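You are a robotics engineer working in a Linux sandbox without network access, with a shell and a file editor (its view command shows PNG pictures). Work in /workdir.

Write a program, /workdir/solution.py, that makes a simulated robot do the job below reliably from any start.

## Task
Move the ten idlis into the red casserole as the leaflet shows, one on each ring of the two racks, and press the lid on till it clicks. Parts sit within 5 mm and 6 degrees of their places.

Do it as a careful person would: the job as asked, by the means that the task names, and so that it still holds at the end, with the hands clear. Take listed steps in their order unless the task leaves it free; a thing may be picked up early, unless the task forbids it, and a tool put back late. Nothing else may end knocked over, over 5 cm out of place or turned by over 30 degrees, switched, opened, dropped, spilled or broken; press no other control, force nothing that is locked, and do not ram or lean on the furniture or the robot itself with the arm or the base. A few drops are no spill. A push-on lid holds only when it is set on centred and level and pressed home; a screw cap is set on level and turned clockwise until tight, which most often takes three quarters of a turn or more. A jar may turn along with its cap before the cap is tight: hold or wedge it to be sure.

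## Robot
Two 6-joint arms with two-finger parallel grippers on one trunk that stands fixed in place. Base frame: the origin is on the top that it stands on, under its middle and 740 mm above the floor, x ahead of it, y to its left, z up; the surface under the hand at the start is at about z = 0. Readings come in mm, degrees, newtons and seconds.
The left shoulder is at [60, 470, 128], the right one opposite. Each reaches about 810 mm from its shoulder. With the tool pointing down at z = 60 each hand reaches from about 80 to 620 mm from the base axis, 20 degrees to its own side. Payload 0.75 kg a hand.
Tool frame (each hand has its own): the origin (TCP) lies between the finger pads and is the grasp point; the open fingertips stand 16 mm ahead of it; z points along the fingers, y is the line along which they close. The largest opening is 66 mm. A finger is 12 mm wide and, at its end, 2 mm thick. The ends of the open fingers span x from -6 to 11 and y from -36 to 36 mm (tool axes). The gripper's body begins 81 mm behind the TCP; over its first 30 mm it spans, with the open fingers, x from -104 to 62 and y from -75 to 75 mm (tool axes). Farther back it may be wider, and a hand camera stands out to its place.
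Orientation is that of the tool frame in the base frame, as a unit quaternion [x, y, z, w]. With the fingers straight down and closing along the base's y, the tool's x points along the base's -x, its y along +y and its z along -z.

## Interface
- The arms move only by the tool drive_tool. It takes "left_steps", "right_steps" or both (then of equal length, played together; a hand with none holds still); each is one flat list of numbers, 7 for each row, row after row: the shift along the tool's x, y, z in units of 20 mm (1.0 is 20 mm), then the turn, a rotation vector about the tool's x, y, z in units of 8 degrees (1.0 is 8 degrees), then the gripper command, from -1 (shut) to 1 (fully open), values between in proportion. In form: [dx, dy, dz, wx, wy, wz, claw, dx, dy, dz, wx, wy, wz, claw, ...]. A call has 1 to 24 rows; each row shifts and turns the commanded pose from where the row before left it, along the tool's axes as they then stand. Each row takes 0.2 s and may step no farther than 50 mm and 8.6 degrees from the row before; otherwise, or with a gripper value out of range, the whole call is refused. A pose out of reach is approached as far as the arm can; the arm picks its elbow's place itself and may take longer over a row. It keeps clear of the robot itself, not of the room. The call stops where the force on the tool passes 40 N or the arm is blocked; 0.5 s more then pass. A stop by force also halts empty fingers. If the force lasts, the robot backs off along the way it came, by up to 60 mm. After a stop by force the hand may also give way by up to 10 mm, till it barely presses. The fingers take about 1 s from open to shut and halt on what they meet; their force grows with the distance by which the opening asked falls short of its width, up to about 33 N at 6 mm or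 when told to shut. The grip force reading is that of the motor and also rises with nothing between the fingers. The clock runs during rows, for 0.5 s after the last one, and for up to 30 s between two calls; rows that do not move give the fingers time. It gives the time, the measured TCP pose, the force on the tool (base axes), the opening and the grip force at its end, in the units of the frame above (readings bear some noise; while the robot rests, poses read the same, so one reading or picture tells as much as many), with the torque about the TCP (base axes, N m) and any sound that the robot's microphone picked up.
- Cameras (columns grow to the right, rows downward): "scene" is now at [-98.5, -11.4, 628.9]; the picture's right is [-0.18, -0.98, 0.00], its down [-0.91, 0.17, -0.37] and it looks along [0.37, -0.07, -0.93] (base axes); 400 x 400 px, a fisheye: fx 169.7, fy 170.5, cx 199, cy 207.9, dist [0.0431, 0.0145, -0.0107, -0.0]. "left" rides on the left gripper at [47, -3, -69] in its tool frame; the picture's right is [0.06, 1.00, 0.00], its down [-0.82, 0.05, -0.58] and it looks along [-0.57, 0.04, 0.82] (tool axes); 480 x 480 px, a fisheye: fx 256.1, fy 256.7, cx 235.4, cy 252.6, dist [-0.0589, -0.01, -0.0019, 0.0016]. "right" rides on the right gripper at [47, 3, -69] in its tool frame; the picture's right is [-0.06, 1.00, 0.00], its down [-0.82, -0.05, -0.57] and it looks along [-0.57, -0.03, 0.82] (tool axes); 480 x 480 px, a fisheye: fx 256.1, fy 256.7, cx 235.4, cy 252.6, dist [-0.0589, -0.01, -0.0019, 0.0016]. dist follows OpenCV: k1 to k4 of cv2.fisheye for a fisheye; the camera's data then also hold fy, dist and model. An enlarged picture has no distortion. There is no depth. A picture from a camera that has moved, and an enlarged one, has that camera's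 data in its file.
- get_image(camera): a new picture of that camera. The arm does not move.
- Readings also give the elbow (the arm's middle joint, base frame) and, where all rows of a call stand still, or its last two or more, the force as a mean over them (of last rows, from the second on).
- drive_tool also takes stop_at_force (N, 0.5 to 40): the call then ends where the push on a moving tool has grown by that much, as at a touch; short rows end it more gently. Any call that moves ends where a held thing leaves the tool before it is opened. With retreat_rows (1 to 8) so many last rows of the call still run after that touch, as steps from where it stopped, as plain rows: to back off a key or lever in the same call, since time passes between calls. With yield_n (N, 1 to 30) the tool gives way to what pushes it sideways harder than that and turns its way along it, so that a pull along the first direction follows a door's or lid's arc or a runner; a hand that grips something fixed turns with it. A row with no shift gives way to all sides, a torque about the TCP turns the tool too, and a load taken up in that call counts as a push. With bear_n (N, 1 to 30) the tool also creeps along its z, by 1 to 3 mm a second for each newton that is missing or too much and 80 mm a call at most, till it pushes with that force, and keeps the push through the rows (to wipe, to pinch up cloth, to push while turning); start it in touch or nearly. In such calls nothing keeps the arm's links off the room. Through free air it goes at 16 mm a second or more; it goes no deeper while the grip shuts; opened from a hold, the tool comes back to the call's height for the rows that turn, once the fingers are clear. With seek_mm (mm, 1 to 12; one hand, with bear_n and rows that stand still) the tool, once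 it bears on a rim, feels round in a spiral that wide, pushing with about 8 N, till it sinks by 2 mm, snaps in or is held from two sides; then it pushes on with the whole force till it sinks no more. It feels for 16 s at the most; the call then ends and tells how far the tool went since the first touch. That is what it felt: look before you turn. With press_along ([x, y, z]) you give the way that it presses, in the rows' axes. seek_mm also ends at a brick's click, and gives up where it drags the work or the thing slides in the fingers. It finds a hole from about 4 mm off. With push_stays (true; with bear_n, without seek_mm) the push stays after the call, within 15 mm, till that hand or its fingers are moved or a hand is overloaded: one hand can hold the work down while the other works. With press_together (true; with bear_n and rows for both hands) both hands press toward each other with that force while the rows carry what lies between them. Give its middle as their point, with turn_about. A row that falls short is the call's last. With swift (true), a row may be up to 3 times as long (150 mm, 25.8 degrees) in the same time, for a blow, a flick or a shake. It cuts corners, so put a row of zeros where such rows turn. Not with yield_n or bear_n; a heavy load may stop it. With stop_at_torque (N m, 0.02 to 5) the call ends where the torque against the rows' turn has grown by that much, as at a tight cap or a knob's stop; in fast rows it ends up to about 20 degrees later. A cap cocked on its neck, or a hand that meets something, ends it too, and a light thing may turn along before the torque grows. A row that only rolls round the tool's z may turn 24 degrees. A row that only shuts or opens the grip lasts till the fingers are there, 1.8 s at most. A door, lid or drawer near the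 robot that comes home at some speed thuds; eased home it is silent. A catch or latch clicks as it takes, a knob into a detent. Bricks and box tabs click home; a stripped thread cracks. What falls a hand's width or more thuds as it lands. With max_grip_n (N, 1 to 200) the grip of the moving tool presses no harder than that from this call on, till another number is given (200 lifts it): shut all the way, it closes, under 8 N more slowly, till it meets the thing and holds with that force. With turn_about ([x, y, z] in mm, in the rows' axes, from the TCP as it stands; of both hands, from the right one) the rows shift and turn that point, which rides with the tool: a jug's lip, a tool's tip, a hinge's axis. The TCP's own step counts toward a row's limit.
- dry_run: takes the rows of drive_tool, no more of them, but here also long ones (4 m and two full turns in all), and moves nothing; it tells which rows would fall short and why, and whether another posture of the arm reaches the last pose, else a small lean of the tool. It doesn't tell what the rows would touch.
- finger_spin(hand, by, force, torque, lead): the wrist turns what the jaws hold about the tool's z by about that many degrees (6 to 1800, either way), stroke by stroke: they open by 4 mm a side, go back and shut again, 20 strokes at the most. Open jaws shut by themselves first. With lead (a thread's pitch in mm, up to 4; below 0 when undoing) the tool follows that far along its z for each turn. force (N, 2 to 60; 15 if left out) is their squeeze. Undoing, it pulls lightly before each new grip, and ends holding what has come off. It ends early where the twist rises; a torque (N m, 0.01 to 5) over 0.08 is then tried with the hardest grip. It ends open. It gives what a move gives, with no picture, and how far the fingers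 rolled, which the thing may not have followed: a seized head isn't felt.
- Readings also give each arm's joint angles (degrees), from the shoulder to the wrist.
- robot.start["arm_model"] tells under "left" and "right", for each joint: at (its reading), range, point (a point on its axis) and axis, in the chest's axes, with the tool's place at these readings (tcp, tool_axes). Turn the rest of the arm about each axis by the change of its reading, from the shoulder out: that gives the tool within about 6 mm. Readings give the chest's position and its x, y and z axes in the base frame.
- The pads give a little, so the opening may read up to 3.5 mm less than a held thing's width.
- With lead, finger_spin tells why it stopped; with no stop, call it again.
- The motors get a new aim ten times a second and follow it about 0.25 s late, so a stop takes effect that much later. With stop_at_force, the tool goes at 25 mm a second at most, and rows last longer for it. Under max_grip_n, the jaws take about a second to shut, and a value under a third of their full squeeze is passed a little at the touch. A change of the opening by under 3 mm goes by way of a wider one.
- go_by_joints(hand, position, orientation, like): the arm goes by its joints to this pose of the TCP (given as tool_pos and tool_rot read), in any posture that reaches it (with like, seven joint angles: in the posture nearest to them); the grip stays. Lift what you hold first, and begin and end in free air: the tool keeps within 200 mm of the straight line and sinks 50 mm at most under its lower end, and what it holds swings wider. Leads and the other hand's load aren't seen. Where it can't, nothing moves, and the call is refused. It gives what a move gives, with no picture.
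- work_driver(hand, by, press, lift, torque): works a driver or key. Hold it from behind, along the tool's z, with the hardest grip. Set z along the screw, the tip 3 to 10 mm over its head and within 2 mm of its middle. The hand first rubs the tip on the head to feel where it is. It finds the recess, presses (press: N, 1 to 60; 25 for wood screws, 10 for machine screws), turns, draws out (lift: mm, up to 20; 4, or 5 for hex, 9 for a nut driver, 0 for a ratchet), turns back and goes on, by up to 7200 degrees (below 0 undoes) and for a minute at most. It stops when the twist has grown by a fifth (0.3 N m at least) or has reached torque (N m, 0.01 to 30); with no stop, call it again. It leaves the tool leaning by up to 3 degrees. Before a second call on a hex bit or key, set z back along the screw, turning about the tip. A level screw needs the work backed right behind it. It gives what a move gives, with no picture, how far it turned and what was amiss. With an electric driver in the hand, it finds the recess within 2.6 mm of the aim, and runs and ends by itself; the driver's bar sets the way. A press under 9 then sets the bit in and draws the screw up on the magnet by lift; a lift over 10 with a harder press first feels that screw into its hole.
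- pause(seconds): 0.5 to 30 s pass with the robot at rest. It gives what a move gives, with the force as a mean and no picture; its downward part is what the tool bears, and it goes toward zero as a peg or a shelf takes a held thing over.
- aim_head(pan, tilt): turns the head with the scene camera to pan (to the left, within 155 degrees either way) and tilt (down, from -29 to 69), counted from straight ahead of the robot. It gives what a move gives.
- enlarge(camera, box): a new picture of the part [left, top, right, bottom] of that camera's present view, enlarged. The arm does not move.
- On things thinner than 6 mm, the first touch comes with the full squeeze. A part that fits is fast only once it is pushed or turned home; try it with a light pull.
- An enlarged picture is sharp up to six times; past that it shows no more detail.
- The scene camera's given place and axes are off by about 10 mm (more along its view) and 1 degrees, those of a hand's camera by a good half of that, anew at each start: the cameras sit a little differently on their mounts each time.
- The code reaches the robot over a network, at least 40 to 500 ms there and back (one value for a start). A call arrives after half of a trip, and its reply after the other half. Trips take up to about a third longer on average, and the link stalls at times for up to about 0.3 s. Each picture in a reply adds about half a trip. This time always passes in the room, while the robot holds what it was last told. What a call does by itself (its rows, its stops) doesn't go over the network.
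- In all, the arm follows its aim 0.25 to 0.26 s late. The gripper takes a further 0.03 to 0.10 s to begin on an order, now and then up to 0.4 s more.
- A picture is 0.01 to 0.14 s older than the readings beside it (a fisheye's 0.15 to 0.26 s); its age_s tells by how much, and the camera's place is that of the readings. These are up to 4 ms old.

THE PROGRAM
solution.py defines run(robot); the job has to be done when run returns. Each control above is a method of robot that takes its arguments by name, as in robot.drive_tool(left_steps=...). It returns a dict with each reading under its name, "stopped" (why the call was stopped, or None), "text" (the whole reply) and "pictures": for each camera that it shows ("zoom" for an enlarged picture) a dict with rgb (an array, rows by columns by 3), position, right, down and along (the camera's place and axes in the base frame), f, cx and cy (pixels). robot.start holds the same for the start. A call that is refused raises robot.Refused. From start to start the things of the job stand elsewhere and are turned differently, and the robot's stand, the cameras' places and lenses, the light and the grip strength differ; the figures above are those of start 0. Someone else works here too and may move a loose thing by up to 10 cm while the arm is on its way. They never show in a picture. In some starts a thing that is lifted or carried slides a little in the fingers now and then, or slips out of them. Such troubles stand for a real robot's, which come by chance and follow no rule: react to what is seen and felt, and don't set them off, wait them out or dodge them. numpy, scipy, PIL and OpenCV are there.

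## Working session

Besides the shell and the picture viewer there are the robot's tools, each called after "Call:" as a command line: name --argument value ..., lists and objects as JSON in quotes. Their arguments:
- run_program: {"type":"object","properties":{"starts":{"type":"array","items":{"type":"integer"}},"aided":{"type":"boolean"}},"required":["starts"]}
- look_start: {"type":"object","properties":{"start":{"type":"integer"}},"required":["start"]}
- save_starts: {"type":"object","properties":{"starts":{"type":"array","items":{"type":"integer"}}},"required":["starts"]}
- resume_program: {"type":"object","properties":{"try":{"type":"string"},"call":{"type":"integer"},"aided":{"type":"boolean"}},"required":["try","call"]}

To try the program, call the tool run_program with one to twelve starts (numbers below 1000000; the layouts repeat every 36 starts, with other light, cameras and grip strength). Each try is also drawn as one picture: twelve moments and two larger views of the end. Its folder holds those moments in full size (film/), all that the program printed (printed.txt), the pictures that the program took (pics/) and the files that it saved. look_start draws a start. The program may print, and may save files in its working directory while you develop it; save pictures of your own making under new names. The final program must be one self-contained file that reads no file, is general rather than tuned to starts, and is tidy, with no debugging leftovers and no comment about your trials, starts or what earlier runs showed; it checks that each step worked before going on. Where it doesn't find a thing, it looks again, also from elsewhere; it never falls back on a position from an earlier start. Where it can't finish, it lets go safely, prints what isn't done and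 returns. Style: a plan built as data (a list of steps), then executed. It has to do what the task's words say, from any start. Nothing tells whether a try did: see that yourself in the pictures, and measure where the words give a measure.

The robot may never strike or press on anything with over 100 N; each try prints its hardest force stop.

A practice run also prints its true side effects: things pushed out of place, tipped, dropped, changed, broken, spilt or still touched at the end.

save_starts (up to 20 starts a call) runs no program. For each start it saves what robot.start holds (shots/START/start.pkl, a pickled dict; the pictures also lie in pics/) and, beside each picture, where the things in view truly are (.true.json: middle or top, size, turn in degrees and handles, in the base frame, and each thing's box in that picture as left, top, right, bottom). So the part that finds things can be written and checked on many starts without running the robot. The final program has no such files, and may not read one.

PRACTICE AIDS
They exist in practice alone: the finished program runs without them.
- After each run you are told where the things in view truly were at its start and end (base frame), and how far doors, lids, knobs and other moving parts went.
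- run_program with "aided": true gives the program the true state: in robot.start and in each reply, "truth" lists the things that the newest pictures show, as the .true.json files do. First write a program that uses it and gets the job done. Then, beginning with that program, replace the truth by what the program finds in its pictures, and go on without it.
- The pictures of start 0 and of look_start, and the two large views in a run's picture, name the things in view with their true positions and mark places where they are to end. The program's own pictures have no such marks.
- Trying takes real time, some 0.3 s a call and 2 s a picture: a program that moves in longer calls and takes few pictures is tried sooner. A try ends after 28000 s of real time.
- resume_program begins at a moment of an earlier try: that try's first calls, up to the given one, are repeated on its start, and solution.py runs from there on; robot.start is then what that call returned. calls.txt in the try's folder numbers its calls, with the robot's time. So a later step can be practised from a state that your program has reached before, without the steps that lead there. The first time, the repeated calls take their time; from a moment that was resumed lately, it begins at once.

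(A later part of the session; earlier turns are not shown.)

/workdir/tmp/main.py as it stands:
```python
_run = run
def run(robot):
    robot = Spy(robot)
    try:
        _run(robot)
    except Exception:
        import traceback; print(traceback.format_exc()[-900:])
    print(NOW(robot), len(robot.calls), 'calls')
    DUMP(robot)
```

Call:
run_program --starts '[95,97,98,99,100,101,102,103,104,105,106,107]' --aided true

```text
start 95: the program ran to its end; ended at 1005 s after 617 calls; force stops 0; side effects: none; picture: runs/033_start95/film.png
truly, at the start (base frame, mm): red casserole middle [379.0, -38.0, 45.0], turned -93.0 degrees; small rack middle [328.0, -314.0, 16.0], turned -88.0 degrees; small idli middle [375.0, 205.0, 17.0], turned -90.0 degrees; small idli middle [196.0, 334.0, 12.0], turned -82.0 degrees; small idli middle [88.0, 131.0, 12.0], turned 24.0 degrees; small idli middle [266.0, 169.0, 17.0], turned 111.0 degrees; small idli middle [98.0, -3.0, 12.0], turned 156.0 degrees; large rack middle [598.0, -385.0, 16.0], turned -106.0 degrees; small idli middle [658.0, 300.0, 12.0], turned 106.0 degrees; small idli middle [295.0, 380.0, 12.0], turned -177.0 degrees; small idli middle [343.0, 476.0, 12.0], turned 93.0 degrees; small idli middle [482.0, 154.0, 12.0], turned -90.0 degrees; small idli middle [387.0, 350.0, 14.0], turned -173.0 degrees; red lid middle [273.0, -588.0, 27.0], turned -84.0 degrees; muslin-lined steamer plate middle [315.0, 205.0, 17.0], turned -90.0 degrees; muslin-lined steamer plate middle [505.0, 335.0, 17.0], turned -90.0 degrees
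truly, at the end (base frame, mm): red casserole middle [379.0, -38.0, 45.0], turned -93.0 degrees; small idli middle [328.0, -2.0, 63.0], turned -85.0 degrees; large rack middle [379.0, -39.0, 62.0], turned -90.0 degrees; small idli middle [442.0, -39.0, 63.0], turned -99.0 degrees; small idli middle [328.0, -77.0, 63.0], turned 168.0 degrees; red lid middle [379.0, -38.0, 109.0], turned -1.0 degrees; muslin-lined steamer plate middle [505.0, 335.0, 17.0], turned -90.0 degrees; muslin-lined steamer plate middle [315.0, 205.0, 17.0], turned -90.0 degrees
While trying to lay idli 2 of 5 on the large rack: the idli is not where it was
t=1005 617 calls

start 97: the program ran to its end; ended at 834 s after 469 calls; force stops 0; side effects: none; picture: runs/033_start97/film.png
truly, at the start (base frame, mm): red casserole middle [372.0, -140.0, 45.0], turned -85.0 degrees; small rack middle [260.0, -440.0, 16.0], turned 100.0 degrees; small idli middle [116.0, 76.0, 12.0], turned -116.0 degrees; small idli middle [483.0, 85.0, 12.0], turned 33.0 degrees; small idli middle [157.0, 223.0, 12.0], turned 98.0 degrees; small idli middle [266.0, 69.0, 17.0], turned 111.0 degrees; small idli middle [147.0, -228.0, 12.0], turned 163.0 degrees; large rack middle [557.0, -541.0, 16.0], turned 168.0 degrees; small idli middle [653.0, 189.0, 12.0], turned 28.0 degrees; small idli middle [462.0, 401.0, 12.0], turned -173.0 degrees; small idli middle [456.0, 270.0, 17.0], turned 19.0 degrees; small idli middle [256.0, 290.0, 12.0], turned 117.0 degrees; small idli middle [524.0, 177.0, 17.0], turned 153.0 degrees; red lid middle [236.0, -712.0, 27.0], turned -87.0 degrees; muslin-lined steamer plate middle [315.0, 105.0, 17.0], turned -90.0 degrees; muslin-lined steamer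 plate middle [505.0, 235.0, 17.0], turned -90.0 degrees
truly, at the end (base frame, mm): red casserole middle [430.0, -182.0, 45.0], turned -84.0 degrees; small idli middle [379.0, -146.0, 63.0], turned -32.0 degrees; large rack middle [430.0, -183.0, 62.0], turned -161.0 degrees; small idli middle [494.0, -184.0, 63.0], turned 152.0 degrees; small idli middle [380.0, -221.0, 63.0], turned 177.0 degrees; red lid middle [430.0, -182.0, 109.0], turned 3.0 degrees; muslin-lined steamer plate middle [505.0, 234.0, 17.0], turned -90.0 degrees; muslin-lined steamer plate middle [315.0, 105.0, 17.0], turned -90.0 degrees
While trying to find the things and calibrate the arms: the casserole has been moved
t=834 469 calls

start 98: the program ran to its end; ended at 908 s after 496 calls; force stops 0; side effects: none; picture: runs/033_start98/film.png
truly, at the start (base frame, mm): red casserole middle [350.0, -150.0, 45.0], turned -90.0 degrees; small rack middle [264.0, -420.0, 16.0], turned 173.0 degrees; small idli middle [376.0, 105.0, 17.0], turned -90.0 degrees; small idli middle [172.0, 205.0, 12.0], turned -148.0 degrees; small idli middle [471.0, 50.0, 12.0], turned -108.0 degrees; small idli middle [133.0, 27.0, 12.0], turned 153.0 degrees; small idli middle [335.0, 223.0, 14.0], turned -25.0 degrees; large rack middle [636.0, -455.0, 16.0], turned 175.0 degrees; small idli middle [674.0, 167.0, 12.0], turned 15.0 degrees; small idli middle [422.0, 424.0, 12.0], turned 79.0 degrees; small idli middle [456.0, 270.0, 17.0], turned 19.0 degrees; small idli middle [456.0, 199.0, 17.0], turned 86.0 degrees; small idli middle [660.0, 328.0, 12.0], turned -44.0 degrees; red lid middle [268.0, -717.0, 27.0], turned 74.0 degrees; muslin-lined steamer plate middle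 [315.0, 105.0, 17.0], turned -90.0 degrees; leaflet middle [631.0, -107.0, 133.0], turned -94.0 degrees
truly, at the end (base frame, mm): red casserole middle [350.0, -150.0, 45.0], turned -90.0 degrees; large rack middle [351.0, -152.0, 62.0], turned -163.0 degrees; small idli middle [299.0, -188.0, 63.0], turned 36.0 degrees; small idli middle [300.0, -114.0, 63.0], turned 75.0 degrees; small idli middle [415.0, -151.0, 63.0], turned 106.0 degrees; red lid middle [350.0, -150.0, 109.0], turned 170.0 degrees; muslin-lined steamer plate middle [505.0, 235.0, 17.0], turned -90.0 degrees; muslin-lined steamer plate middle [315.0, 105.0, 17.0], turned -90.0 degrees
t=908 496 calls

start 99: the program ran to its end; ended at 933 s after 600 calls; force stops 0; side effects: none; picture: runs/033_start99/film.png
truly, at the start (base frame, mm): red casserole middle [350.0, -150.0, 45.0], turned -90.0 degrees; small rack middle [331.0, -400.0, 16.0], turned -91.0 degrees; small idli middle [494.0, 39.0, 12.0], turned -154.0 degrees; small idli middle [334.0, 163.0, 17.0], turned -23.0 degrees; small idli middle [111.0, 146.0, 12.0], turned 132.0 degrees; small idli middle [165.0, -137.0, 12.0], turned 66.0 degrees; small idli middle [521.0, -98.0, 12.0], turned -91.0 degrees; large rack middle [602.0, -543.0, 16.0], turned -58.0 degrees; small idli middle [652.0, 294.0, 12.0], turned -1.0 degrees; small idli middle [293.0, 405.0, 12.0], turned -36.0 degrees; small idli middle [707.0, 161.0, 12.0], turned -126.0 degrees; small idli middle [201.0, 258.0, 12.0], turned 37.0 degrees; small idli middle [589.0, 377.0, 12.0], turned -93.0 degrees; red lid middle [248.0, -672.0, 27.0], turned -81.0 degrees; muslin-lined steamer plate middle [315.0, 105.0, 17.0], turned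 -90.0 degrees; muslin-lined steamer plate middle [505.0, 235.0, 17.0], turned -90.0 degrees
truly, at the end (base frame, mm): red casserole middle [350.0, -150.0, 45.0], turned -90.0 degrees; large rack middle [349.0, -152.0, 62.0], turned -18.0 degrees; small idli middle [299.0, -112.0, 63.0], turned -134.0 degrees; small idli middle [298.0, -189.0, 63.0], turned -84.0 degrees; small idli middle [368.0, -213.0, 63.0], turned -31.0 degrees; red lid middle [350.0, -150.0, 110.0], turned 15.0 degrees; muslin-lined steamer plate middle [505.0, 235.0, 17.0], turned -90.0 degrees; muslin-lined steamer plate middle [317.0, 105.0, 17.0], turned -90.0 degrees
While trying to lay idli 5 of 5 on the small rack: the left arm was held up (stopped in row 4 (left hand): the held thing left the tool; the commanded pose is now the measured one)
While trying to lay idli 3 of 5 on the large rack: the left arm was held up (stopped in row 4 (left hand): the held thing left the tool; the commanded pose is now the measured one)
t=933 600 calls

start 100: the program ran to its end; ended at 848 s after 523 calls; force stops 0; side effects: none; picture: runs/033_start100/film.png
truly, at the start (base frame, mm): red casserole middle [363.0, -43.0, 45.0], turned -85.0 degrees; small rack middle [336.0, -304.0, 16.0], turned -94.0 degrees; small idli middle [280.0, 355.0, 12.0], turned -175.0 degrees; small idli middle [334.0, 262.0, 17.0], turned -23.0 degrees; small idli middle [96.0, 178.0, 12.0], turned 171.0 degrees; small idli middle [117.0, -14.0, 12.0], turned -36.0 degrees; small idli middle [334.0, 147.0, 17.0], turned 178.0 degrees; large rack middle [602.0, -468.0, 16.0], turned -21.0 degrees; small idli middle [646.0, 386.0, 12.0], turned 10.0 degrees; small idli middle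 [513.0, 153.0, 12.0], turned 86.0 degrees; small idli middle [405.0, 495.0, 12.0], turned 113.0 degrees; small idli middle [456.0, 299.0, 17.0], turned 86.0 degrees; small idli middle [694.0, 238.0, 12.0], turned 13.0 degrees; red lid middle [258.0, -550.0, 27.0], turned -90.0 degrees; muslin-lined steamer plate middle [315.0, 205.0, 17.0], turned -90.0 degrees; muslin-lined steamer plate middle [505.0, 335.0, 17.0], turned -90.0 degrees
truly, at the end (base frame, mm): red casserole middle [363.0, -43.0, 45.0], turned -85.0 degrees; small idli middle [311.0, -7.0, 63.0], turned 100.0 degrees; large rack middle [364.0, -43.0, 62.0], turned 54.0 degrees; small idli middle [427.0, -43.0, 63.0], turned 117.0 degrees; small idli middle [313.0, -83.0, 63.0], turned 61.0 degrees; red lid middle [363.0, -43.0, 109.0], turned -11.0 degrees; muslin-lined steamer plate middle [505.0, 335.0, 17.0], turned -90.0 degrees; muslin-lined steamer plate middle [315.0, 205.0, 17.0], turned -90.0 degrees
t=848 523 calls

start 101: the program ran to its end; ended at 784 s after 478 calls; force stops 0; side effects: none; picture: runs/033_start101/film.png
truly, at the start (base frame, mm): red casserole middle [374.0, -150.0, 45.0], turned -92.0 degrees; small rack middle [281.0, -418.0, 16.0], turned -86.0 degrees; small idli middle [376.0, 105.0, 17.0], turned -90.0 degrees; small idli middle [117.0, -116.0, 12.0], turned 39.0 degrees; small idli middle [354.0, 247.0, 12.0], turned -95.0 degrees; small idli middle [444.0, 25.0, 12.0], turned 14.0 degrees; small idli middle [138.0, 116.0, 12.0], turned 96.0 degrees; large rack middle [609.0, -539.0, 16.0], turned 15.0 degrees; small idli middle [643.0, 130.0, 12.0], turned -54.0 degrees; small idli middle [394.0, 350.0, 12.0],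 turned 29.0 degrees; small idli middle [703.0, 234.0, 12.0], turned 73.0 degrees; small idli middle [483.0, 108.0, 12.0], turned 104.0 degrees; small idli middle [556.0, 397.0, 12.0], turned 7.0 degrees; red lid middle [287.0, -724.0, 27.0], turned -105.0 degrees; muslin-lined steamer plate middle [315.0, 105.0, 17.0], turned -90.0 degrees; muslin-lined steamer plate middle [505.0, 235.0, 17.0], turned -90.0 degrees
truly, at the end (base frame, mm): red casserole middle [374.0, -150.0, 45.0], turned -92.0 degrees; large rack middle [375.0, -151.0, 62.0], turned 54.0 degrees; small idli middle [325.0, -188.0, 63.0], turned 35.0 degrees; small idli middle [439.0, -150.0, 63.0], turned -101.0 degrees; small idli middle [323.0, -113.0, 63.0], turned 87.0 degrees; red lid middle [374.0, -150.0, 110.0], turned -14.0 degrees; muslin-lined steamer plate middle [505.0, 235.0, 17.0], turned -90.0 degrees; muslin-lined steamer plate middle [315.0, 105.0, 17.0], turned -90.0 degrees
t=784 478 calls

start 102: the program ran to its end; ended at 805 s after 494 calls; force stops 0; side effects: none; picture: runs/033_start102/film.png
truly, at the start (base frame, mm): red casserole middle [376.0, -151.0, 45.0], turned -89.0 degrees; small rack middle [236.0, -437.0, 16.0], turned -172.0 degrees; small idli middle [199.0, -118.0, 12.0], turned 119.0 degrees; small idli middle [98.0, 176.0, 12.0], turned 6.0 degrees; small idli middle [70.0, -92.0, 12.0], turned 173.0 degrees; small idli middle [284.0, 285.0, 12.0], turned -106.0 degrees; small idli middle [104.0, 3.0, 12.0], turned -58.0 degrees; large rack middle [581.0, -551.0, 16.0], turned -4.0 degrees; small idli middle [565.0, 98.0, 12.0], turned 167.0 degrees; small idli middle [408.0, 400.0, 12.0], turned -92.0 degrees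; small idli middle [707.0, 258.0, 12.0], turned 55.0 degrees; small idli middle [364.0, 312.0, 12.0], turned -92.0 degrees; small idli middle [458.0, 37.0, 12.0], turned -165.0 degrees; red lid middle [264.0, -745.0, 27.0], turned -79.0 degrees; muslin-lined steamer plate middle [315.0, 105.0, 17.0], turned -90.0 degrees; muslin-lined steamer plate middle [505.0, 235.0, 17.0], turned -90.0 degrees
truly, at the end (base frame, mm): red casserole middle [376.0, -151.0, 45.0], turned -89.0 degrees; small idli middle [322.0, -114.0, 63.0], turned -178.0 degrees; large rack middle [374.0, -151.0, 62.0], turned 54.0 degrees; small idli middle [436.0, -151.0, 63.0], turned 26.0 degrees; small idli middle [323.0, -188.0, 63.0], turned -77.0 degrees; red lid middle [376.0, -151.0, 109.0], turned 17.0 degrees; muslin-lined steamer plate middle [505.0, 235.0, 17.0], turned -90.0 degrees; muslin-lined steamer plate middle [315.0, 105.0, 17.0], turned -90.0 degrees
t=805 494 calls

start 103: the program ran to its end; ended at 1180 s after 614 calls; force stops 0; side effects: none; picture: runs/033_start103/film.png
truly, at the start (base frame, mm): red casserole middle [368.0, -40.0, 45.0], turned -85.0 degrees; small rack middle [221.0, -311.0, 16.0], turned -81.0 degrees; small idli middle [90.0, 180.0, 12.0], turned 71.0 degrees; small idli middle [347.0, 351.0, 12.0], turned 92.0 degrees; small idli middle [329.0, 148.0, 17.0], turned 46.0 degrees; small idli middle [155.0, 49.0, 12.0], turned -160.0 degrees; small idli middle [458.0, 147.0, 12.0], turned -89.0 degrees; large rack middle [608.0, -438.0, 16.0], turned -142.0 degrees; small idli middle [729.0, 351.0, 12.0], turned -36.0 degrees; small idli middle [663.0, 253.0, 12.0], turned -31.0 degrees; small idli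 middle [531.0, 138.0, 12.0], turned -86.0 degrees; small idli middle [491.0, 512.0, 12.0], turned -175.0 degrees; small idli middle [561.0, 330.0, 18.0], turned 92.0 degrees; red lid middle [305.0, -585.0, 27.0], turned 89.0 degrees; muslin-lined steamer plate middle [315.0, 205.0, 17.0], turned -90.0 degrees; leaflet middle [669.0, -30.0, 133.0], turned -90.0 degrees
truly, at the end (base frame, mm): red casserole middle [295.0, -103.0, 45.0], turned -85.0 degrees; small idli middle [244.0, -68.0, 63.0], turned 43.0 degrees; large rack middle [295.0, -104.0, 62.0], turned -91.0 degrees; small idli middle [312.0, -164.0, 63.0], turned -167.0 degrees; red lid middle [295.0, -103.0, 109.0], turned 170.0 degrees; muslin-lined steamer plate middle [505.0, 335.0, 17.0], turned -90.0 degrees; muslin-lined steamer plate middle [315.0, 205.0, 17.0], turned -90.0 degrees
While trying to find the things and calibrate the arms: the casserole has been moved
While trying to set the large rack on the casserole's ledge: the large rack has slipped out of the right hand
While trying to set the large rack on the casserole's ledge: the right arm was held up (stopped in row 1 (right hand): the held thing left the tool; the commanded pose is now the measured one)
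t=1179 614 calls

start 104: the program ran to its end; ended at 873 s after 483 calls; force stops 0; side effects: none; picture: runs/033_start104/film.png
truly, at the start (base frame, mm): red casserole middle [375.0, -139.0, 45.0], turned -90.0 degrees; small rack middle [340.0, -435.0, 16.0], turned -88.0 degrees; small idli middle [674.0, 144.0, 12.0], turned 152.0 degrees; small idli middle [133.0, -75.0, 12.0], turned 164.0 degrees; small idli middle [300.0, 254.0, 12.0], turned -104.0 degrees; small idli middle [170.0, 12.0, 12.0], turned -84.0 degrees; small idli middle [334.0, 47.0, 17.0], turned 178.0 degrees; large rack middle [603.0, -602.0, 16.0], turned -22.0 degrees; small idli middle [652.0, 295.0, 12.0], turned -145.0 degrees; small idli middle [369.0, 352.0, 12.0], turned 142.0 degrees; small idli middle [456.0, 199.0, 17.0], turned 86.0 degrees; small idli middle [490.0, 68.0, 12.0], turned -12.0 degrees; red lid middle [233.0, -687.0, 27.0], turned -84.0 degrees; muslin-lined steamer plate middle [315.0, 105.0, 17.0], turned -90.0 degrees; muslin-lined steamer plate middle [505.0, 235.0, 17.0], turned -90.0 degrees; leaflet middle [644.0, -149.0, 133.0], turned -89.0 degrees
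truly, at the end (base frame, mm): red casserole middle [375.0, -139.0, 45.0], turned -90.0 degrees; large rack middle [374.0, -139.0, 62.0], turned 55.0 degrees; small idli middle [436.0, -138.0, 63.0], turned 28.0 degrees; small idli middle [322.0, -178.0, 63.0], turned 155.0 degrees; small idli middle [320.0, -101.0, 63.0], turned -16.0 degrees; red lid middle [375.0, -139.0, 109.0], turned 12.0 degrees; muslin-lined steamer plate middle [505.0, 235.0, 17.0], turned -90.0 degrees; muslin-lined steamer plate middle [315.0, 105.0, 17.0], turned -90.0 degrees
t=873 483 calls

start 105: the program ran to its end; ended at 835 s after 509 calls; force stops 0; side effects: none; picture: runs/033_start105/film.png
truly, at the start (base frame, mm): red casserole middle [350.0, -150.0, 45.0], turned -90.0 degrees; small rack middle [288.0, -389.0, 16.0], turned -1.0 degrees; small idli middle [683.0, 129.0, 12.0], turned -54.0 degrees; small idli middle [153.0, -10.0, 12.0], turned 160.0 degrees; small idli middle [175.0, 206.0, 12.0], turned -99.0 degrees; small idli middle [316.0, 311.0, 12.0], turned 1.0 degrees; small idli middle [469.0, 23.0, 12.0], turned 22.0 degrees; large rack middle [556.0, -537.0, 16.0], turned -76.0 degrees; small idli middle [566.0, 235.0, 17.0], turned -115.0 degrees; small idli middle [494.0, 384.0, 12.0], turned -89.0 degrees; small idli middle [557.0, 105.0, 12.0], turned 172.0 degrees; small idli middle [456.0, 199.0, 17.0], turned 86.0 degrees; small idli middle [717.0, 248.0, 12.0], turned -39.0 degrees; red lid middle [279.0, -668.0, 27.0], turned -92.0 degrees; muslin-lined steamer plate middle [315.0, 105.0, 17.0], turned -90.0 degrees; muslin-lined steamer plate middle [505.0, 235.0, 17.0], turned -90.0 degrees
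truly, at the end (base frame, mm): red casserole middle [350.0, -150.0, 45.0], turned -90.0 degrees; large rack middle [350.0, -151.0, 62.0], turned -18.0 degrees; small idli middle [296.0, -187.0, 63.0], turned 52.0 degrees; small idli middle [298.0, -113.0, 63.0], turned 120.0 degrees; small idli middle [412.0, -151.0, 63.0], turned 121.0 degrees; red lid middle [350.0, -150.0, 109.0], turned -1.0 degrees; muslin-lined steamer plate middle [505.0, 235.0, 17.0], turned -90.0 degrees; muslin-lined steamer plate middle [315.0, 105.0, 17.0], turned -90.0 degrees
t=834 509 calls

start 106: the program ran to its end; ended at 954 s after 507 calls; force stops 0; side effects: none; picture: runs/033_start106/film.png
truly, at the start (base frame, mm): red casserole middle [350.0, -150.0, 45.0], turned -90.0 degrees; small rack middle [321.0, -415.0, 16.0], turned -91.0 degrees; small idli middle [141.0, -93.0, 12.0], turned -171.0 degrees; small idli middle [475.0, 33.0, 12.0], turned 2.0 degrees; small idli middle [132.0, 214.0, 12.0], turned 40.0 degrees; small idli middle [157.0, -16.0, 12.0], turned 167.0 degrees; small idli middle [278.0, 305.0, 12.0], turned 30.0 degrees; large rack middle [601.0, -562.0, 16.0], turned -156.0 degrees; small idli middle [717.0, 249.0, 12.0], turned 154.0 degrees; small idli middle [541.0, 383.0, 12.0], turned 7.0 degrees; small idli middle [664.0, 149.0, 12.0], turned 91.0 degrees; small idli middle [456.0, 199.0, 17.0], turned 86.0 degrees; small idli middle [524.0, 177.0, 17.0], turned 153.0 degrees; red lid middle [189.0, -682.0, 27.0], turned -175.0 degrees; muslin-lined steamer plate middle [315.0, 105.0, 17.0], turned -90.0 degrees; muslin-lined steamer plate middle [505.0, 235.0, 17.0], turned -90.0 degrees
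truly, at the end (base frame, mm): red casserole middle [350.0, -150.0, 45.0], turned -90.0 degrees; large rack middle [350.0, -150.0, 62.0], turned -89.0 degrees; small idli middle [414.0, -149.0, 63.0], turned -129.0 degrees; small idli middle [300.0, -188.0, 63.0], turned 128.0 degrees; small idli middle [296.0, -112.0, 63.0], turned -10.0 degrees; red lid middle [350.0, -150.0, 109.0], turned -68.0 degrees; muslin-lined steamer plate middle [505.0, 235.0, 17.0], turned -90.0 degrees; muslin-lined steamer plate middle [315.0, 105.0, 17.0], turned -90.0 degrees
While trying to lay idli 4 of 5 on the large rack: the idli is not where it was
t=954 507 calls

start 107: the program ran to its end; ended at 868 s after 489 calls; force stops 0; side effects: none; picture: runs/033_start107/film.png
truly, at the start (base frame, mm): red casserole middle [357.0, -100.0, 45.0], turned -90.0 degrees; small rack middle [330.0, -342.0, 16.0], turned -90.0 degrees; small idli middle [278.0, 298.0, 12.0], turned 7.0 degrees; small idli middle [334.0, 212.0, 17.0], turned -23.0 degrees; small idli middle [177.0, -10.0, 12.0], turned -37.0 degrees; small idli middle [106.0, 122.0, 12.0], turned -134.0 degrees; small idli middle [411.0, 82.0, 14.0], turned 14.0 degrees; large rack middle [592.0, -556.0, 16.0], turned 16.0 degrees; small idli middle [475.0, 447.0, 12.0], turned 155.0 degrees; small idli middle [688.0, 209.0, 12.0], turned 0.0 degrees; small idli middle [456.0, 320.0, 17.0], turned 19.0 degrees; small idli middle [649.0, 405.0, 12.0], turned 41.0 degrees; small idli middle [524.0, 227.0, 17.0], turned 153.0 degrees; red lid middle [246.0, -594.0, 27.0], turned -92.0 degrees; muslin-lined steamer plate middle [315.0, 155.0, 17.0], turned -90.0 degrees; leaflet middle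 [630.0, -62.0, 133.0], turned -94.0 degrees
truly, at the end (base frame, mm): red casserole middle [358.0, -100.0, 45.0], turned -90.0 degrees; large rack middle [357.0, -102.0, 62.0], turned 55.0 degrees; small idli middle [307.0, -140.0, 63.0], turned 2.0 degrees; small idli middle [420.0, -101.0, 63.0], turned 144.0 degrees; small idli middle [306.0, -66.0, 63.0], turned 82.0 degrees; red lid middle [358.0, -100.0, 109.0], turned -5.0 degrees; muslin-lined steamer plate middle [505.0, 285.0, 17.0], turned -90.0 degrees; muslin-lined steamer plate middle [314.0, 156.0, 17.0], turned -90.0 degrees
t=868 489 calls
```

```bash
cd /workdir && cat build.sh && wc -l src/*.py tmp/main.py tmp/dbg.py && ls runs | tail -15 && df -h . | tail -1
```

```text
#!/bin/sh
cd /workdir && cat src/geo.py src/kinds.py src/view.py src/hand.py src/sight.py src/fallen.py src/calib.py src/world.py src/plan.py src/job.py > tmp/core.py && cat tmp/core.py tmp/dbg.py > tmp/lib.py && cat tmp/lib.py "$1" > solution.py
   82 src/calib.py
   71 src/fallen.py
  155 src/geo.py
  182 src/hand.py
  506 src/job.py
   53 src/kinds.py
  134 src/plan.py
  166 src/sight.py
  253 src/view.py
  268 src/world.py
    9 tmp/main.py
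   32 tmp/dbg.py
 1911 total
032_start82
032_start84
032_start85
033_start100
033_start101
033_start102
033_start103
033_start104
033_start105
033_start106
033_start107
033_start95
033_start97
033_start98
033_start99
/dev/vda        252G  6.6G   75G   9% /
```

```bash
cd /workdir && timeout 500 python tmp/ev.py 033 2>&1 | tail -60
```

```text
033_start100 [1.  1.  1.2 1.5 3. ] 1.0 [0.  1.2 1.2 2.3 3. ] 1.0 lid [ 0.  0. 64.] snap troubles 0
033_start101 [1.1 1.9 2.3 2.8 3.6] 2.2 [0.5 1.  1.4 1.4 1.5] 1.4 lid [ 0.  0. 65.] snap troubles 0
033_start102 [0.  0.5 1.  1.4 2.5] 1.4 [0.  0.5 0.5 1.  1. ] 2.0 lid [ 0.  0. 64.] snap troubles 0
033_start103 [0.9 1.1 1.6 1.8 3. ] 2.2 [0.8 1.4 1.9 2.  3.2] 1.0 lid [ 0.  0. 64.] snap troubles 3
033_start104 [0.1 0.3 0.7 1.6 1.8] 2.0 [1.  1.5 1.8 2.  3. ] 1.0 lid [ 0.  0. 64.] snap troubles 0
033_start105 [0.  1.1 1.2 2.  2. ] 1.4 [0.5 0.5 1.  1.4 3.2] 1.0 lid [ 0.  0. 64.] snap troubles 0
033_start106 [0.  0.5 1.  1.4 2.5] 1.0 [0.3 1.  1.5 1.8 3. ] 0.0 lid [ 0.  0. 64.] snap troubles 1
033_start107 [1.4 2.1 2.2 2.3 2.5] 1.0 [0.1 0.3 0.6 0.6 1.5] 2.2 lid [ 0.  0. 64.] snap troubles 0
033_start95 [1.2 1.5 2.  2.2 3.1] 3.0 [0.  0.  1.  2.1 3.4] 1.0 lid [ 0.  0. 64.] snap troubles 1
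033_start97 [0.1 0.6 0.8 1.3 2.1] 3.2 [0.3 1.1 2.  2.1 2.3] 1.0 lid [ 0.  0. 64.] snap troubles 1
033_start98 [0.  1.  1.4 1.5 2.1] 1.0 [0.4 0.7 1.5 1.8 2.3] 2.2 lid [ 0.  0. 64.] snap troubles 0
033_start99 [0.  0.5 1.  1.2 1.4] 0.0 [0.  1.2 1.8 3.1 3.2] 2.2 lid [ 0.  0. 65.] snap troubles 2
```

```bash
cd /workdir && rm -f runs/033_*/calls.pkl; cat src/geo.py src/kinds.py src/view.py
```

```text
import copy
import itertools
from collections import Counter
from dataclasses import dataclass
from typing import Callable, NamedTuple

import cv2
import numpy as np
from scipy import ndimage, spatial
from scipy.spatial.transform import Rotation


class Trouble(Exception):
    """A step did not work out; the message says what was seen or felt."""


# ---------------------------------------------------------------- geometry

def turn(axis, degrees):
    angle = np.radians(degrees)
    i = "xyz".index(axis)
    j, k = (i + 1) % 3, (i + 2) % 3
    axes = np.zeros(np.shape(angle) + (3, 3))
    axes[..., i, i] = 1
    axes[..., j, j] = axes[..., k, k] = np.cos(angle)
    axes[..., k, j], axes[..., j, k] = np.sin(angle), -np.sin(angle)
    return axes


def frame(place=(0, 0, 0), axes=np.eye(3)):
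    pose = np.zeros(np.broadcast_shapes(np.shape(place)[:-1], np.shape(axes)[:-2]) + (4, 4))
    pose[..., :3, :3], pose[..., :3, 3], pose[..., 3, 3] = axes, place, 1
    return pose


def carry(pose, points):
    return np.asarray(points, float) @ pose[:3, :3].T + pose[:3, 3]


def nudged(pose, change):
    """The pose shifted by change[:3] (mm) and turned about its origin by change[3:] (degrees)."""
    spin = cv2.Rodrigues(np.radians(np.asarray(change[3:], float)))[0]
    return frame(pose[:3, 3] + change[:3], spin @ pose[:3, :3])


def raised(pose, height):
    return frame([0, 0, height]) @ pose


def change_between(old, new):
    spin = Rotation.from_matrix(new[..., :3, :3] @ np.swapaxes(old[..., :3, :3], -1, -2))
    return np.concatenate([new[..., :3, 3] - old[..., :3, 3], spin.as_rotvec(degrees=True)], axis=-1)


def tilt_of(pose):
    return np.degrees(np.arccos(min(abs(pose[2, 2]), 1)))


def heading_of(pose):
    return np.degrees(np.arctan2(-pose[0, 1], pose[1, 1]))


def level(pose, height):
    """The pose set upright at a height."""
    return frame([*pose[:2, 3], height], turn("z", heading_of(pose)))


def apart(first, second):
    """The level distance between two poses."""
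    return np.hypot(*(first[:2, 3] - second[:2, 3]))


def circle(radius, z=0.0, count=120):
    angle = np.arange(count) * 2 * np.pi / count
    return np.c_[radius * np.cos(angle), radius * np.sin(angle), np.full(count, float(z))]


def unit(vectors):
    return vectors / (np.linalg.norm(vectors, axis=-1, keepdims=True) + 1e-12)


def wrap(degrees, period=360):
    return (degrees + period / 2) % period - period / 2


def trust(misses, noise):
    """Weights for a least-squares fit that pays little heed to outliers."""
    return 1 / (noise**2 + misses**2 / 4)


# ---------------------------------------------------------------- the arms' build

SHOULDER = {"left": np.array([60.0, 470.0, 128.0]), "right": np.array([60.0, -470.0, 128.0])}
UPPER_ARM, UPPER_ARM_SLANT, FOREARM, HAND_LENGTH = 305.9, 11.3, 300.0, 199.7


def tool_axes(yaw, pitch=0.0):
    """Fingers down, then leaning by pitch away from the hand camera, then turned by yaw."""
    return turn("z", yaw) @ turn("y", 180 - pitch)


def bearing(side, place):
    x, y = place[:2] - SHOULDER[side][:2]
    return np.degrees(np.arctan2(y, x))


def joints_for(side, pose):
    """Swing, lift, elbow, roll, bend and spin for a tool pose, or for a stack of them."""
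    wrist = pose[..., :3, 3] - HAND_LENGTH * pose[..., :3, 2] - SHOULDER[side]
    span = np.clip(np.linalg.norm(wrist, axis=-1), 10, UPPER_ARM + FOREARM - 1e-3)
    swing = np.degrees(np.arctan2(wrist[..., 1], wrist[..., 0]))
    lean = np.degrees(np.arctan2(np.hypot(wrist[..., 0], wrist[..., 1]), wrist[..., 2]))
    upper = lean - np.degrees(np.arccos((UPPER_ARM**2 + span**2 - FOREARM**2) / (2 * UPPER_ARM * span)))
    fore = lean + np.degrees(np.arccos((FOREARM**2 + span**2 - UPPER_ARM**2) / (2 * FOREARM * span)))
    rest = turn("y", -fore) @ turn("z", -swing) @ pose[..., :3, :3]
    roll = np.degrees(np.arctan2(rest[..., 1, 2], rest[..., 0, 2]))
    bend = np.degrees(np.arccos(np.clip(rest[..., 2, 2], -1, 1)))
    spin = np.degrees(np.arctan2(rest[..., 2, 1], -rest[..., 2, 0]))
    lift = upper - UPPER_ARM_SLANT
    return np.stack([swing, lift, fore - lift, roll, bend, spin], axis=-1)


def pose_for(side, joints):
    swing, lift, elbow, roll, bend, spin = np.moveaxis(joints, -1, 0)
    upper = turn("z", swing) @ turn("y", lift + UPPER_ARM_SLANT)
    fore = turn("z", swing) @ turn("y", lift + elbow)
    axes = fore @ turn("z", roll) @ turn("y", bend) @ turn("z", spin)
    return frame(SHOULDER[side] + UPPER_ARM * upper[..., 2] + FOREARM * fore[..., 2] + HAND_LENGTH * axes[..., 2], axes)


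def sweep(side, start, end, step=35.0):
    """Poses from start to end that circle the shoulder and keep the tool's lean while it turns."""
    def polar(pose):
        swing, yaw = bearing(side, pose[:3, 3]), heading_of(pose)
        lean = Rotation.from_matrix(tool_axes(yaw).T @ pose[:3, :3]).as_rotvec()
        return np.r_[np.hypot(*(pose[:2, 3] - SHOULDER[side][:2])), swing, pose[2, 3], wrap(yaw - swing), lean]

    def between(count):
        radius, swing, z, yaw, *lean = np.linspace(polar(start), polar(end), count + 1).T
        level = SHOULDER[side][:2] + radius[:, None] * turn("z", swing)[:, :2, 0]
        return frame(np.c_[level, z], tool_axes(swing + yaw) @ Rotation.from_rotvec(np.transpose(lean)).as_matrix())

    sketch = between(8)
    changes = change_between(sketch[:-1], sketch[1:])
    rows = max(np.linalg.norm(changes[:, :3], axis=1).max() / step, np.linalg.norm(changes[:, 3:], axis=1).max() / 7)
    return between(max(1, int(np.ceil(8 * rows))))[1:]


def finger_points(opening):
    """Points on the edges of the two fingers, in the tool frame; one set for each finger."""
    tip = np.array([[x, y, 16] for x in (-1, 4, 9) for y in (0, 2)], float)
    root = np.array([[x, y, -38] for x in (-26, 3, 31) for y in (0, 28)], float)
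    rising = [tip + (root - tip) * part for part in (0, 0.07, 0.15, 0.25, 0.37, 0.5, 0.66, 0.83, 1)]
    finger = np.vstack(rising + [root - [0, 0, back] for back in (11, 22, 33)]) + [0, opening / 2, 0]
    return finger, finger * [1, -1, 1]


# ---------------------------------------------------------------- the things of the job

BRIGHT, RED, PALE = (0.7, 0.3, 0.0), (1.0, -1.0, 0.0), (-1.0, 1.0, 0.0)


@dataclass(eq=False)
class Kind:
    """A round thing. Its frame lies in the middle of its foot; lengths are in mm."""
    name: str
    profile: list      # (radius, height) of the edges that form its outline; the widest comes first
    tint: tuple        # the mix of red, green and blue that falls across that outline
    solids: list       # (inner radius, outer radius, bottom, top) of the rings that it fills
    grasp_height: float = 0.0
    grasp_width: float = 0.0
    grip_force: float = 0.0

    def __post_init__(self):
        self.radius = max(solid[1] for solid in self.solids)
        self.outline = np.vstack([circle(radius, z, 96) for radius, z in self.profile])
        self.hull = np.vstack([circle(outer, z, 8 + int(outer / 3)) for _, outer, *ends in self.solids for z in ends])
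        self.grasp_point = np.array([0, 0, self.grasp_height])


@dataclass(eq=False)
class Thing:
    kind: Kind
    pose: np.ndarray

    @property
    def name(self):
        return self.kind.name


IDLI_PROFILE = [(27.1 * np.cos(angle), 12 + 12.5 * np.sin(angle))
                for angle in np.radians([0, -12, 12, -25, 25, -40, 40, -55, 55, -70, 70])]
IDLI = Kind("idli", IDLI_PROFILE, BRIGHT, [(0, 26.5, 6, 18), (0, 18, 0, 24)], 12, 52, 10)
SMALL_RACK = Kind("small rack", [(100.8, 3.7)], BRIGHT, [(0, 100.5, 0, 0), (0, 9, 0, 31)], 18, 16, 200)
LARGE_RACK = Kind("large rack", [(109.7, 3.5)], BRIGHT, [(0, 109.5, 0, 0), (0, 9, 0, 31)], 18, 16, 200)
LID = Kind("lid", [(121.3, 12), (121.3, 14)], RED, [(0, 122, 10, 16), (0, 112, 0, 20), (0, 60, 0, 28), (0, 21, 0, 54)],
           46, 40, 200)
CASSEROLE = Kind("casserole", [(112.6, 86)], PALE, [(113, 122, 0, 90), (104, 122, 0, 48), (0, 122, 0, 2)])
PLATE = Kind("steamer plate", [(96, 5)], BRIGHT, [(0, 97, 0, 9.5), (0, 10, 0, 34)])
RACKS = (SMALL_RACK, LARGE_RACK)
COUNTS = {CASSEROLE: 1, LID: 1, SMALL_RACK: 1, LARGE_RACK: 1, PLATE: 2, IDLI: 10}

KNOB_TOP = np.array([0.0, 0.0, 54.0])  # of the lid
RACK_THICKNESS = 4.7
RINGS = circle(63.0, RACK_THICKNESS, 5)
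RING_HOLES = np.vstack([circle(7, count=5), circle(15, count=10), circle(23, count=15)])
HOLES = (RINGS[:, None] + RING_HOLES).reshape(-1, 3)
SEAT_HEIGHT = {SMALL_RACK: 10.0, LARGE_RACK: 46.0, LID: 82.0}


# ---------------------------------------------------------------- pictures

class View:
    """A picture with its lens and the camera's pose (right, down, along) in the base frame."""

    def __init__(self, picture, camera=None):
        rgb = np.asarray(picture["rgb"], np.float32)
        self.rgb = rgb * np.float32(200 / max(np.percentile(rgb[..., 0], 98), 120))
        self.clear = np.ones(rgb.shape[:2], np.float32)
        axes = np.array([picture["right"], picture["down"], picture["along"]], float).T
        self.camera, self.reported = camera, frame(picture["position"], Rotation.from_matrix(axes).as_matrix())
        self.pose = camera.true_camera(self.reported, camera.errors) if camera else self.reported
        self.focal = np.array([picture["f"], picture.get("fy", picture["f"])])
        self.middle = np.array([picture["cx"], picture["cy"]])
        self.lens = np.asarray(picture["dist"], float) if "dist" in picture else None

    @property
    def eye(self):
        return self.pose[:3, 3]

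    def project(self, points):
        local = (np.asarray(points, float) - self.eye) @ self.pose[:3, :3]
        if self.lens is None:
            return local[..., :2] / np.maximum(local[..., 2:], 1e-3) * self.focal + self.middle
        aside = np.hypot(local[..., 0], local[..., 1]) + 1e-9
        angle = np.minimum(np.arctan2(aside, local[..., 2]), 1.5)
        square, (k1, k2, k3, k4) = angle**2, self.lens
        bent = angle * (1 + square * (k1 + square * (k2 + square * (k3 + square * k4))))
        return local[..., :2] * (bent / aside)[..., None] * self.focal + self.middle

    def layer(self, tint):
        return self.rgb @ np.float32(tint)

    def read(self, layer, pixels):
        grid = np.float32(pixels if pixels.ndim == 3 else pixels[None]).clip(-9, 9999)
        values = cv2.remap(layer, grid, None, cv2.INTER_LINEAR)
        return values if pixels.ndim == 3 else values[0]

    def shows(self, pixels):
        return self.read(self.clear, pixels) > 0.99

    def hide(self, points):
        """Marks the part of the picture that a convex body with these points covers."""
        cv2.fillConvexPoly(self.clear, cv2.convexHull(self.project(points).round().astype(np.int32)), 0)

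    def flat_pixels(self, pose, half, step):
        """Where a square grid in the pose's xy plane lies in the picture (rows along y), and its scale."""
        scale = np.arange(-half, half + step / 2, step)
        x, y = np.meshgrid(scale, scale)
        return self.project(carry(pose, np.dstack([x, y, np.zeros_like(x)]))), scale


class Marks(NamedTuple):
    """Points of a thing, the pixels where they show, and the direction in which each was measured."""
    points: np.ndarray
    pixels: np.ndarray
    across: np.ndarray

    def misses(self, view, pose):
        return ((view.project(carry(pose, self.points)) - self.pixels) * self.across).sum(axis=1)

    def slopes(self, view, pose):
        """How the misses change as the pose is nudged."""
        points = carry(pose, self.points)
        shifted = view.project(points + 0.1 * np.eye(3)[:, None]) - view.project(points)
        slope = (shifted * self.across).sum(axis=2).T / 0.1
        return np.c_[slope, np.radians(np.cross(points - pose[:3, 3], slope))]


class Fit(NamedTuple):
    """A pose found in a picture; shown and matched are the shares in view and, of that, in agreement."""
    pose: np.ndarray
    marks: Marks
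    shown: float
    matched: float


def solve_pose(view, pose, marks, prior, slack, noise):
    """The pose that agrees best with the marks, held near the prior within slack (mm and degrees)."""
    slopes, stiffness = marks.slopes(view, pose), 1 / np.square(slack)
    first, before, change = marks.misses(view, pose), change_between(prior, pose), np.zeros(6)
    for softness in (4, 2, 1, 1, 1, 1):
        weighted = slopes.T * trust(first + slopes @ change, softness * noise)
        change = -np.linalg.solve(weighted @ slopes + np.diag(stiffness), weighted @ first + stiffness * before)
    return nudged(pose, change)


def find_edges(view, layer, pixels, across, reach):
    """Along each direction, the steepest fall of the layer within reach: its offset and its steepness."""
    step = 0.25
    offsets = np.arange(-reach - 2, reach + 2 + step / 2, step)
    lines = pixels[:, None] + offsets[:, None] * across[:, None]
    fall = -ndimage.gaussian_filter1d(view.read(layer, lines), 0.7 / step, axis=1, order=1) / step
    peak = (fall >= np.roll(fall, 1, 1)) & (fall > np.roll(fall, -1, 1)) & (abs(offsets) <= reach)
    fall = fall * peak * view.shows(lines)
    best = (np.sqrt(np.maximum(fall, 0)) * (1 - 0.5 * (offsets / reach)**2)).argmax(axis=1)
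    return offsets[best], fall[np.arange(len(best)), best]


def fit_outline(view, kind, prior, slack, reach=6.0):
    """Follows the outline of a thing from a pose that is right within about reach."""
    layer, across, pose = view.layer(kind.tint), circle(1, count=72)[:, :2], prior
    slack = np.r_[slack[:5], 0.1]
    scale = view.focal[0] / np.linalg.norm(prior[:3, 3] - view.eye)
    for width in np.maximum(scale * reach * np.array([1, 0.6, 0.3, 0, 0]), 2.0):
        outline = view.project(carry(pose, kind.outline))
        farthest = (outline @ across.T).argmax(axis=0)
        pixels = outline[farthest]
        offset, fall = find_edges(view, layer, pixels, across, width)
        shown = view.shows(pixels + 2 * across) & view.shows(pixels - 2 * across)
        good = shown & (fall > 2.5)
        marks = Marks(kind.outline[farthest][good], (pixels + offset[:, None] * across)[good], across[good])
        if good.sum() < 12:
            return Fit(prior, marks, shown.mean(), 0.0)
        pose = solve_pose(view, pose, marks, prior, slack, max(0.6, width / 4))
    close = abs(marks.misses(view, pose)) < max(0.8, 0.6 * scale)
    return Fit(pose, marks, shown.mean(), close.sum() / shown.sum())


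def find_round(view, kind, around, half, count):
    """Up to count poses near another, in its plane, where the picture shows a ring like this kind's outline."""
    radius, height = kind.profile[0]
    step = max(1.0, half / 250, radius / 60)
    pixels, scale = view.flat_pixels(around @ frame([0, 0, height]), half + radius + 10, step)
    flat = cv2.GaussianBlur(view.read(view.layer(kind.tint), pixels), (0, 0), 1.2)
    shown = cv2.erode(view.shows(pixels).astype(np.float32), np.ones((5, 5)))
    slope = np.dstack([cv2.Sobel(flat, cv2.CV_32F, *order) / 8 for order in ((1, 0), (0, 1))])
    steep = np.linalg.norm(slope, axis=2)
    slope *= (shown / (cv2.dilate(steep, np.ones((3, 3))) + 3))[..., None]
    side = int(1.2 * radius / step) + 2
    spokes = np.dstack(np.mgrid[-side:side + 1, -side:side + 1][::-1]) * step
    length = np.linalg.norm(spokes, axis=2)
    score = 0
    for grown in (0.95, 1.0, 1.05, 1.1):
        band = np.exp(-((length - grown * radius) / step)**2 / 4)
        kernel = (-unit(spokes) * (band / band.sum())[..., None]).astype(np.float32)
        score = np.maximum(score, sum(cv2.filter2D(slope[..., i], -1, kernel[..., i]) for i in range(2)))
    score[np.hypot(*np.meshgrid(scale, scale)) > half] = 0
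    size = int(radius / step) | 1
    row, column = np.nonzero((score == cv2.dilate(score, np.ones((size, size)))) & (score > 0.12))
    best = np.argsort(-score[row, column])[:count]
    return [around @ frame([scale[column[i]], scale[row[i]], 0]) for i in best]


def colours_on(view, pose, points):
    pixels = view.project(carry(pose, points))
    return view.read(view.rgb, pixels)[view.shows(pixels)]


def redness(colours):
    return (colours[:, 0] - colours[:, 1]) / (colours[:, 0] + colours[:, 1] + 16)


# ---------------------------------------------------------------- racks

def find_holes(view, pose, half):
    """Small dark spots in the pose's plane, as points of that plane."""
    step = 0.5
    pixels, scale = view.flat_pixels(pose, half, step)
    grey = np.log(view.read(view.rgb.mean(axis=2), pixels) + 8)
    fine = cv2.GaussianBlur(grey, (0, 0), 0.7 / step)
    around = cv2.morphologyEx(fine, cv2.MORPH_CLOSE, cv2.getStructuringElement(cv2.MORPH_ELLIPSE, (11, 11)))
    bend = cv2.GaussianBlur(grey, (0, 0), 1.1 / step)
    xx, yy, xy = (cv2.Sobel(bend, cv2.CV_32F, *order) for order in ((2, 0), (0, 2), (1, 1)))
    spot = (xx + yy) / 2 - np.hypot((xx - yy) / 2, xy)
    peaks = (spot == cv2.dilate(spot, np.ones((9, 9)))) & (spot > 0.012) & (around - fine > 0.08) & (around > 3.6)
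    peaks[[0, -1]] = peaks[:, [0, -1]] = False
    row, column = np.nonzero(peaks)

    def between(before, after):
        return (after - before) / (2 * (2 * spot[row, column] - before - after) + 1e-9)

    x = scale[column] + step * between(spot[row, column - 1], spot[row, column + 1])
    y = scale[row] + step * between(spot[row - 1, column], spot[row + 1, column])
    return np.c_[x, y, np.zeros_like(x)]


def guess_holes(holes, half, reach):
    """Lays the pattern of five rings over the spots; gives its shift and where each of its holes should be."""
    size = 2 * int(half) + 1
    votes = np.histogram2d(holes[:, 1], holes[:, 0], size, [[-size / 2, size / 2]] * 2)[0].astype(np.float32)
    radius = np.hypot(*np.mgrid[-28:29, -28:29])
    bands = [sum(np.exp(-(radius - r * grow)**2 / 2) for r in (7, 15, 23)) for grow in (0.94, 1.0, 1.06)]
    ring = np.max([cv2.filter2D(votes, -1, (band - 0.45 * (radius < 28)).astype(np.float32)) for band in bands], 0)
    near = cv2.dilate(np.maximum(ring, 0)**2, np.ones((9, 9)))
    allowed = np.hypot(*(np.mgrid[:size, :size] - size // 2)) <= reach
    best = (-1,)
    for yaw in range(-36, 36, 3):
        middles = RINGS @ turn("z", yaw).T
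        total = sum(np.roll(near, (-round(y), -round(x)), (0, 1)) for x, y, _ in middles)
        total = cv2.GaussianBlur(total, (0, 0), 2.5) * allowed
        row, column = np.unravel_index(total.argmax(), total.shape)
        best = max(best, (total[row, column], yaw, column, row))
    _, yaw, column, row = best
    middles = RINGS @ turn("z", yaw).T + [column, row, -RACK_THICKNESS]
    for middle in middles:
        left, top = np.clip(np.round(middle[:2]).astype(int) - 7, 0, size - 15)
        patch = ring[top:top + 15, left:left + 15]
        if patch.max() > 4:
            middle[:2] = np.add([left, top], np.unravel_index(patch.argmax(), patch.shape)[::-1])
    guess = (middles[:, None] + RING_HOLES @ turn("z", yaw).T).reshape(-1, 3) - [size // 2, size // 2, 0]
    return frame([column - size // 2, row - size // 2, 0], turn("z", yaw)), guess


def shift_holes(tree):
    """Slides the pattern a little to where most of its holes have a spot; gives the same as guess_holes."""
    shifts = np.mgrid[-7:7.1:1.0, -7:7.1:1.0, 0:1].reshape(3, -1).T
    guesses = HOLES * [1, 1, 0] + shifts[:, None]
    best = np.exp(-tree.query(guesses, distance_upper_bound=3)[0]**2 / 2).sum(axis=1).argmax()
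    return frame(shifts[best]), guesses[best]


def fit_rack(view, prior, slack, reach=0):
    """A rack's pose from its holes. With reach it is sought that far around and at any turn; else followed."""
    half, face = 100 + reach, prior @ frame([0, 0, RACK_THICKNESS])
    spots = find_holes(view, face, half)
    if len(spots) < 6:
        return Fit(prior, None, 0.0, 0.0)
    tree, pixels = spatial.cKDTree(spots), view.project(carry(face, spots))
    shift, guess = guess_holes(spots, half, reach) if reach else shift_holes(tree)
    pose = anchor = prior @ shift
    for gate, noise in ((3.5, 1.5), (2.5, 0.7), (1.5, 0.4), (1.2, 0.4)):
        distance, nearest = tree.query(guess)
        hit = distance < gate
        if hit.sum() < 6:
            return Fit(prior, None, 0.0, 0.0)
        marks = Marks(np.repeat(HOLES[hit], 2, 0), np.repeat(pixels[nearest[hit]], 2, 0),
                      np.tile(np.eye(2), (hit.sum(), 1)))
        pose = solve_pose(view, pose, marks, anchor, slack, noise)
        rays = (carry(pose, HOLES) - view.eye) @ face[:3, :3]
        eye = (view.eye - face[:3, 3]) @ face[:3, :3]
        guess = eye - rays * eye[2] / rays[:, 2:]
    shown = view.shows(view.project(carry(pose, HOLES)))
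    return Fit(pose, marks, shown.mean(), (hit & shown).sum() / max(shown.sum(), 1))


def bare_rings(fit):
    """The numbers of the rings whose holes a rack's fit has found."""
    points = fit.marks.points[::2] if fit.marks else np.zeros((0, 3))
    return [number for number, ring in enumerate(RINGS) if (np.linalg.norm(points - ring, axis=1) < 30).sum() >= 14]


def follow(view, kind, prior, slack):
    """The pose of a thing that should be within a few mm of the prior, or None if the picture shows otherwise."""
    if kind in RACKS:
        fit = max((fit_rack(view, prior, slack, reach) for reach in (0, 10)), key=lambda fit: fit.matched)
        LOG("   follow", kind.name, round(fit.shown, 2), round(fit.matched, 2), bare_rings(fit), change_between(prior, fit.pose))
        return fit.pose if bare_rings(fit) and fit.matched > 0.5 else None
    fit = fit_outline(view, kind, prior, slack)
    LOG("   follow", kind.name, round(fit.shown, 2), round(fit.matched, 2), change_between(prior, fit.pose))
    return fit.pose if fit.matched > (0.4 if kind is IDLI else 0.6) else None
```

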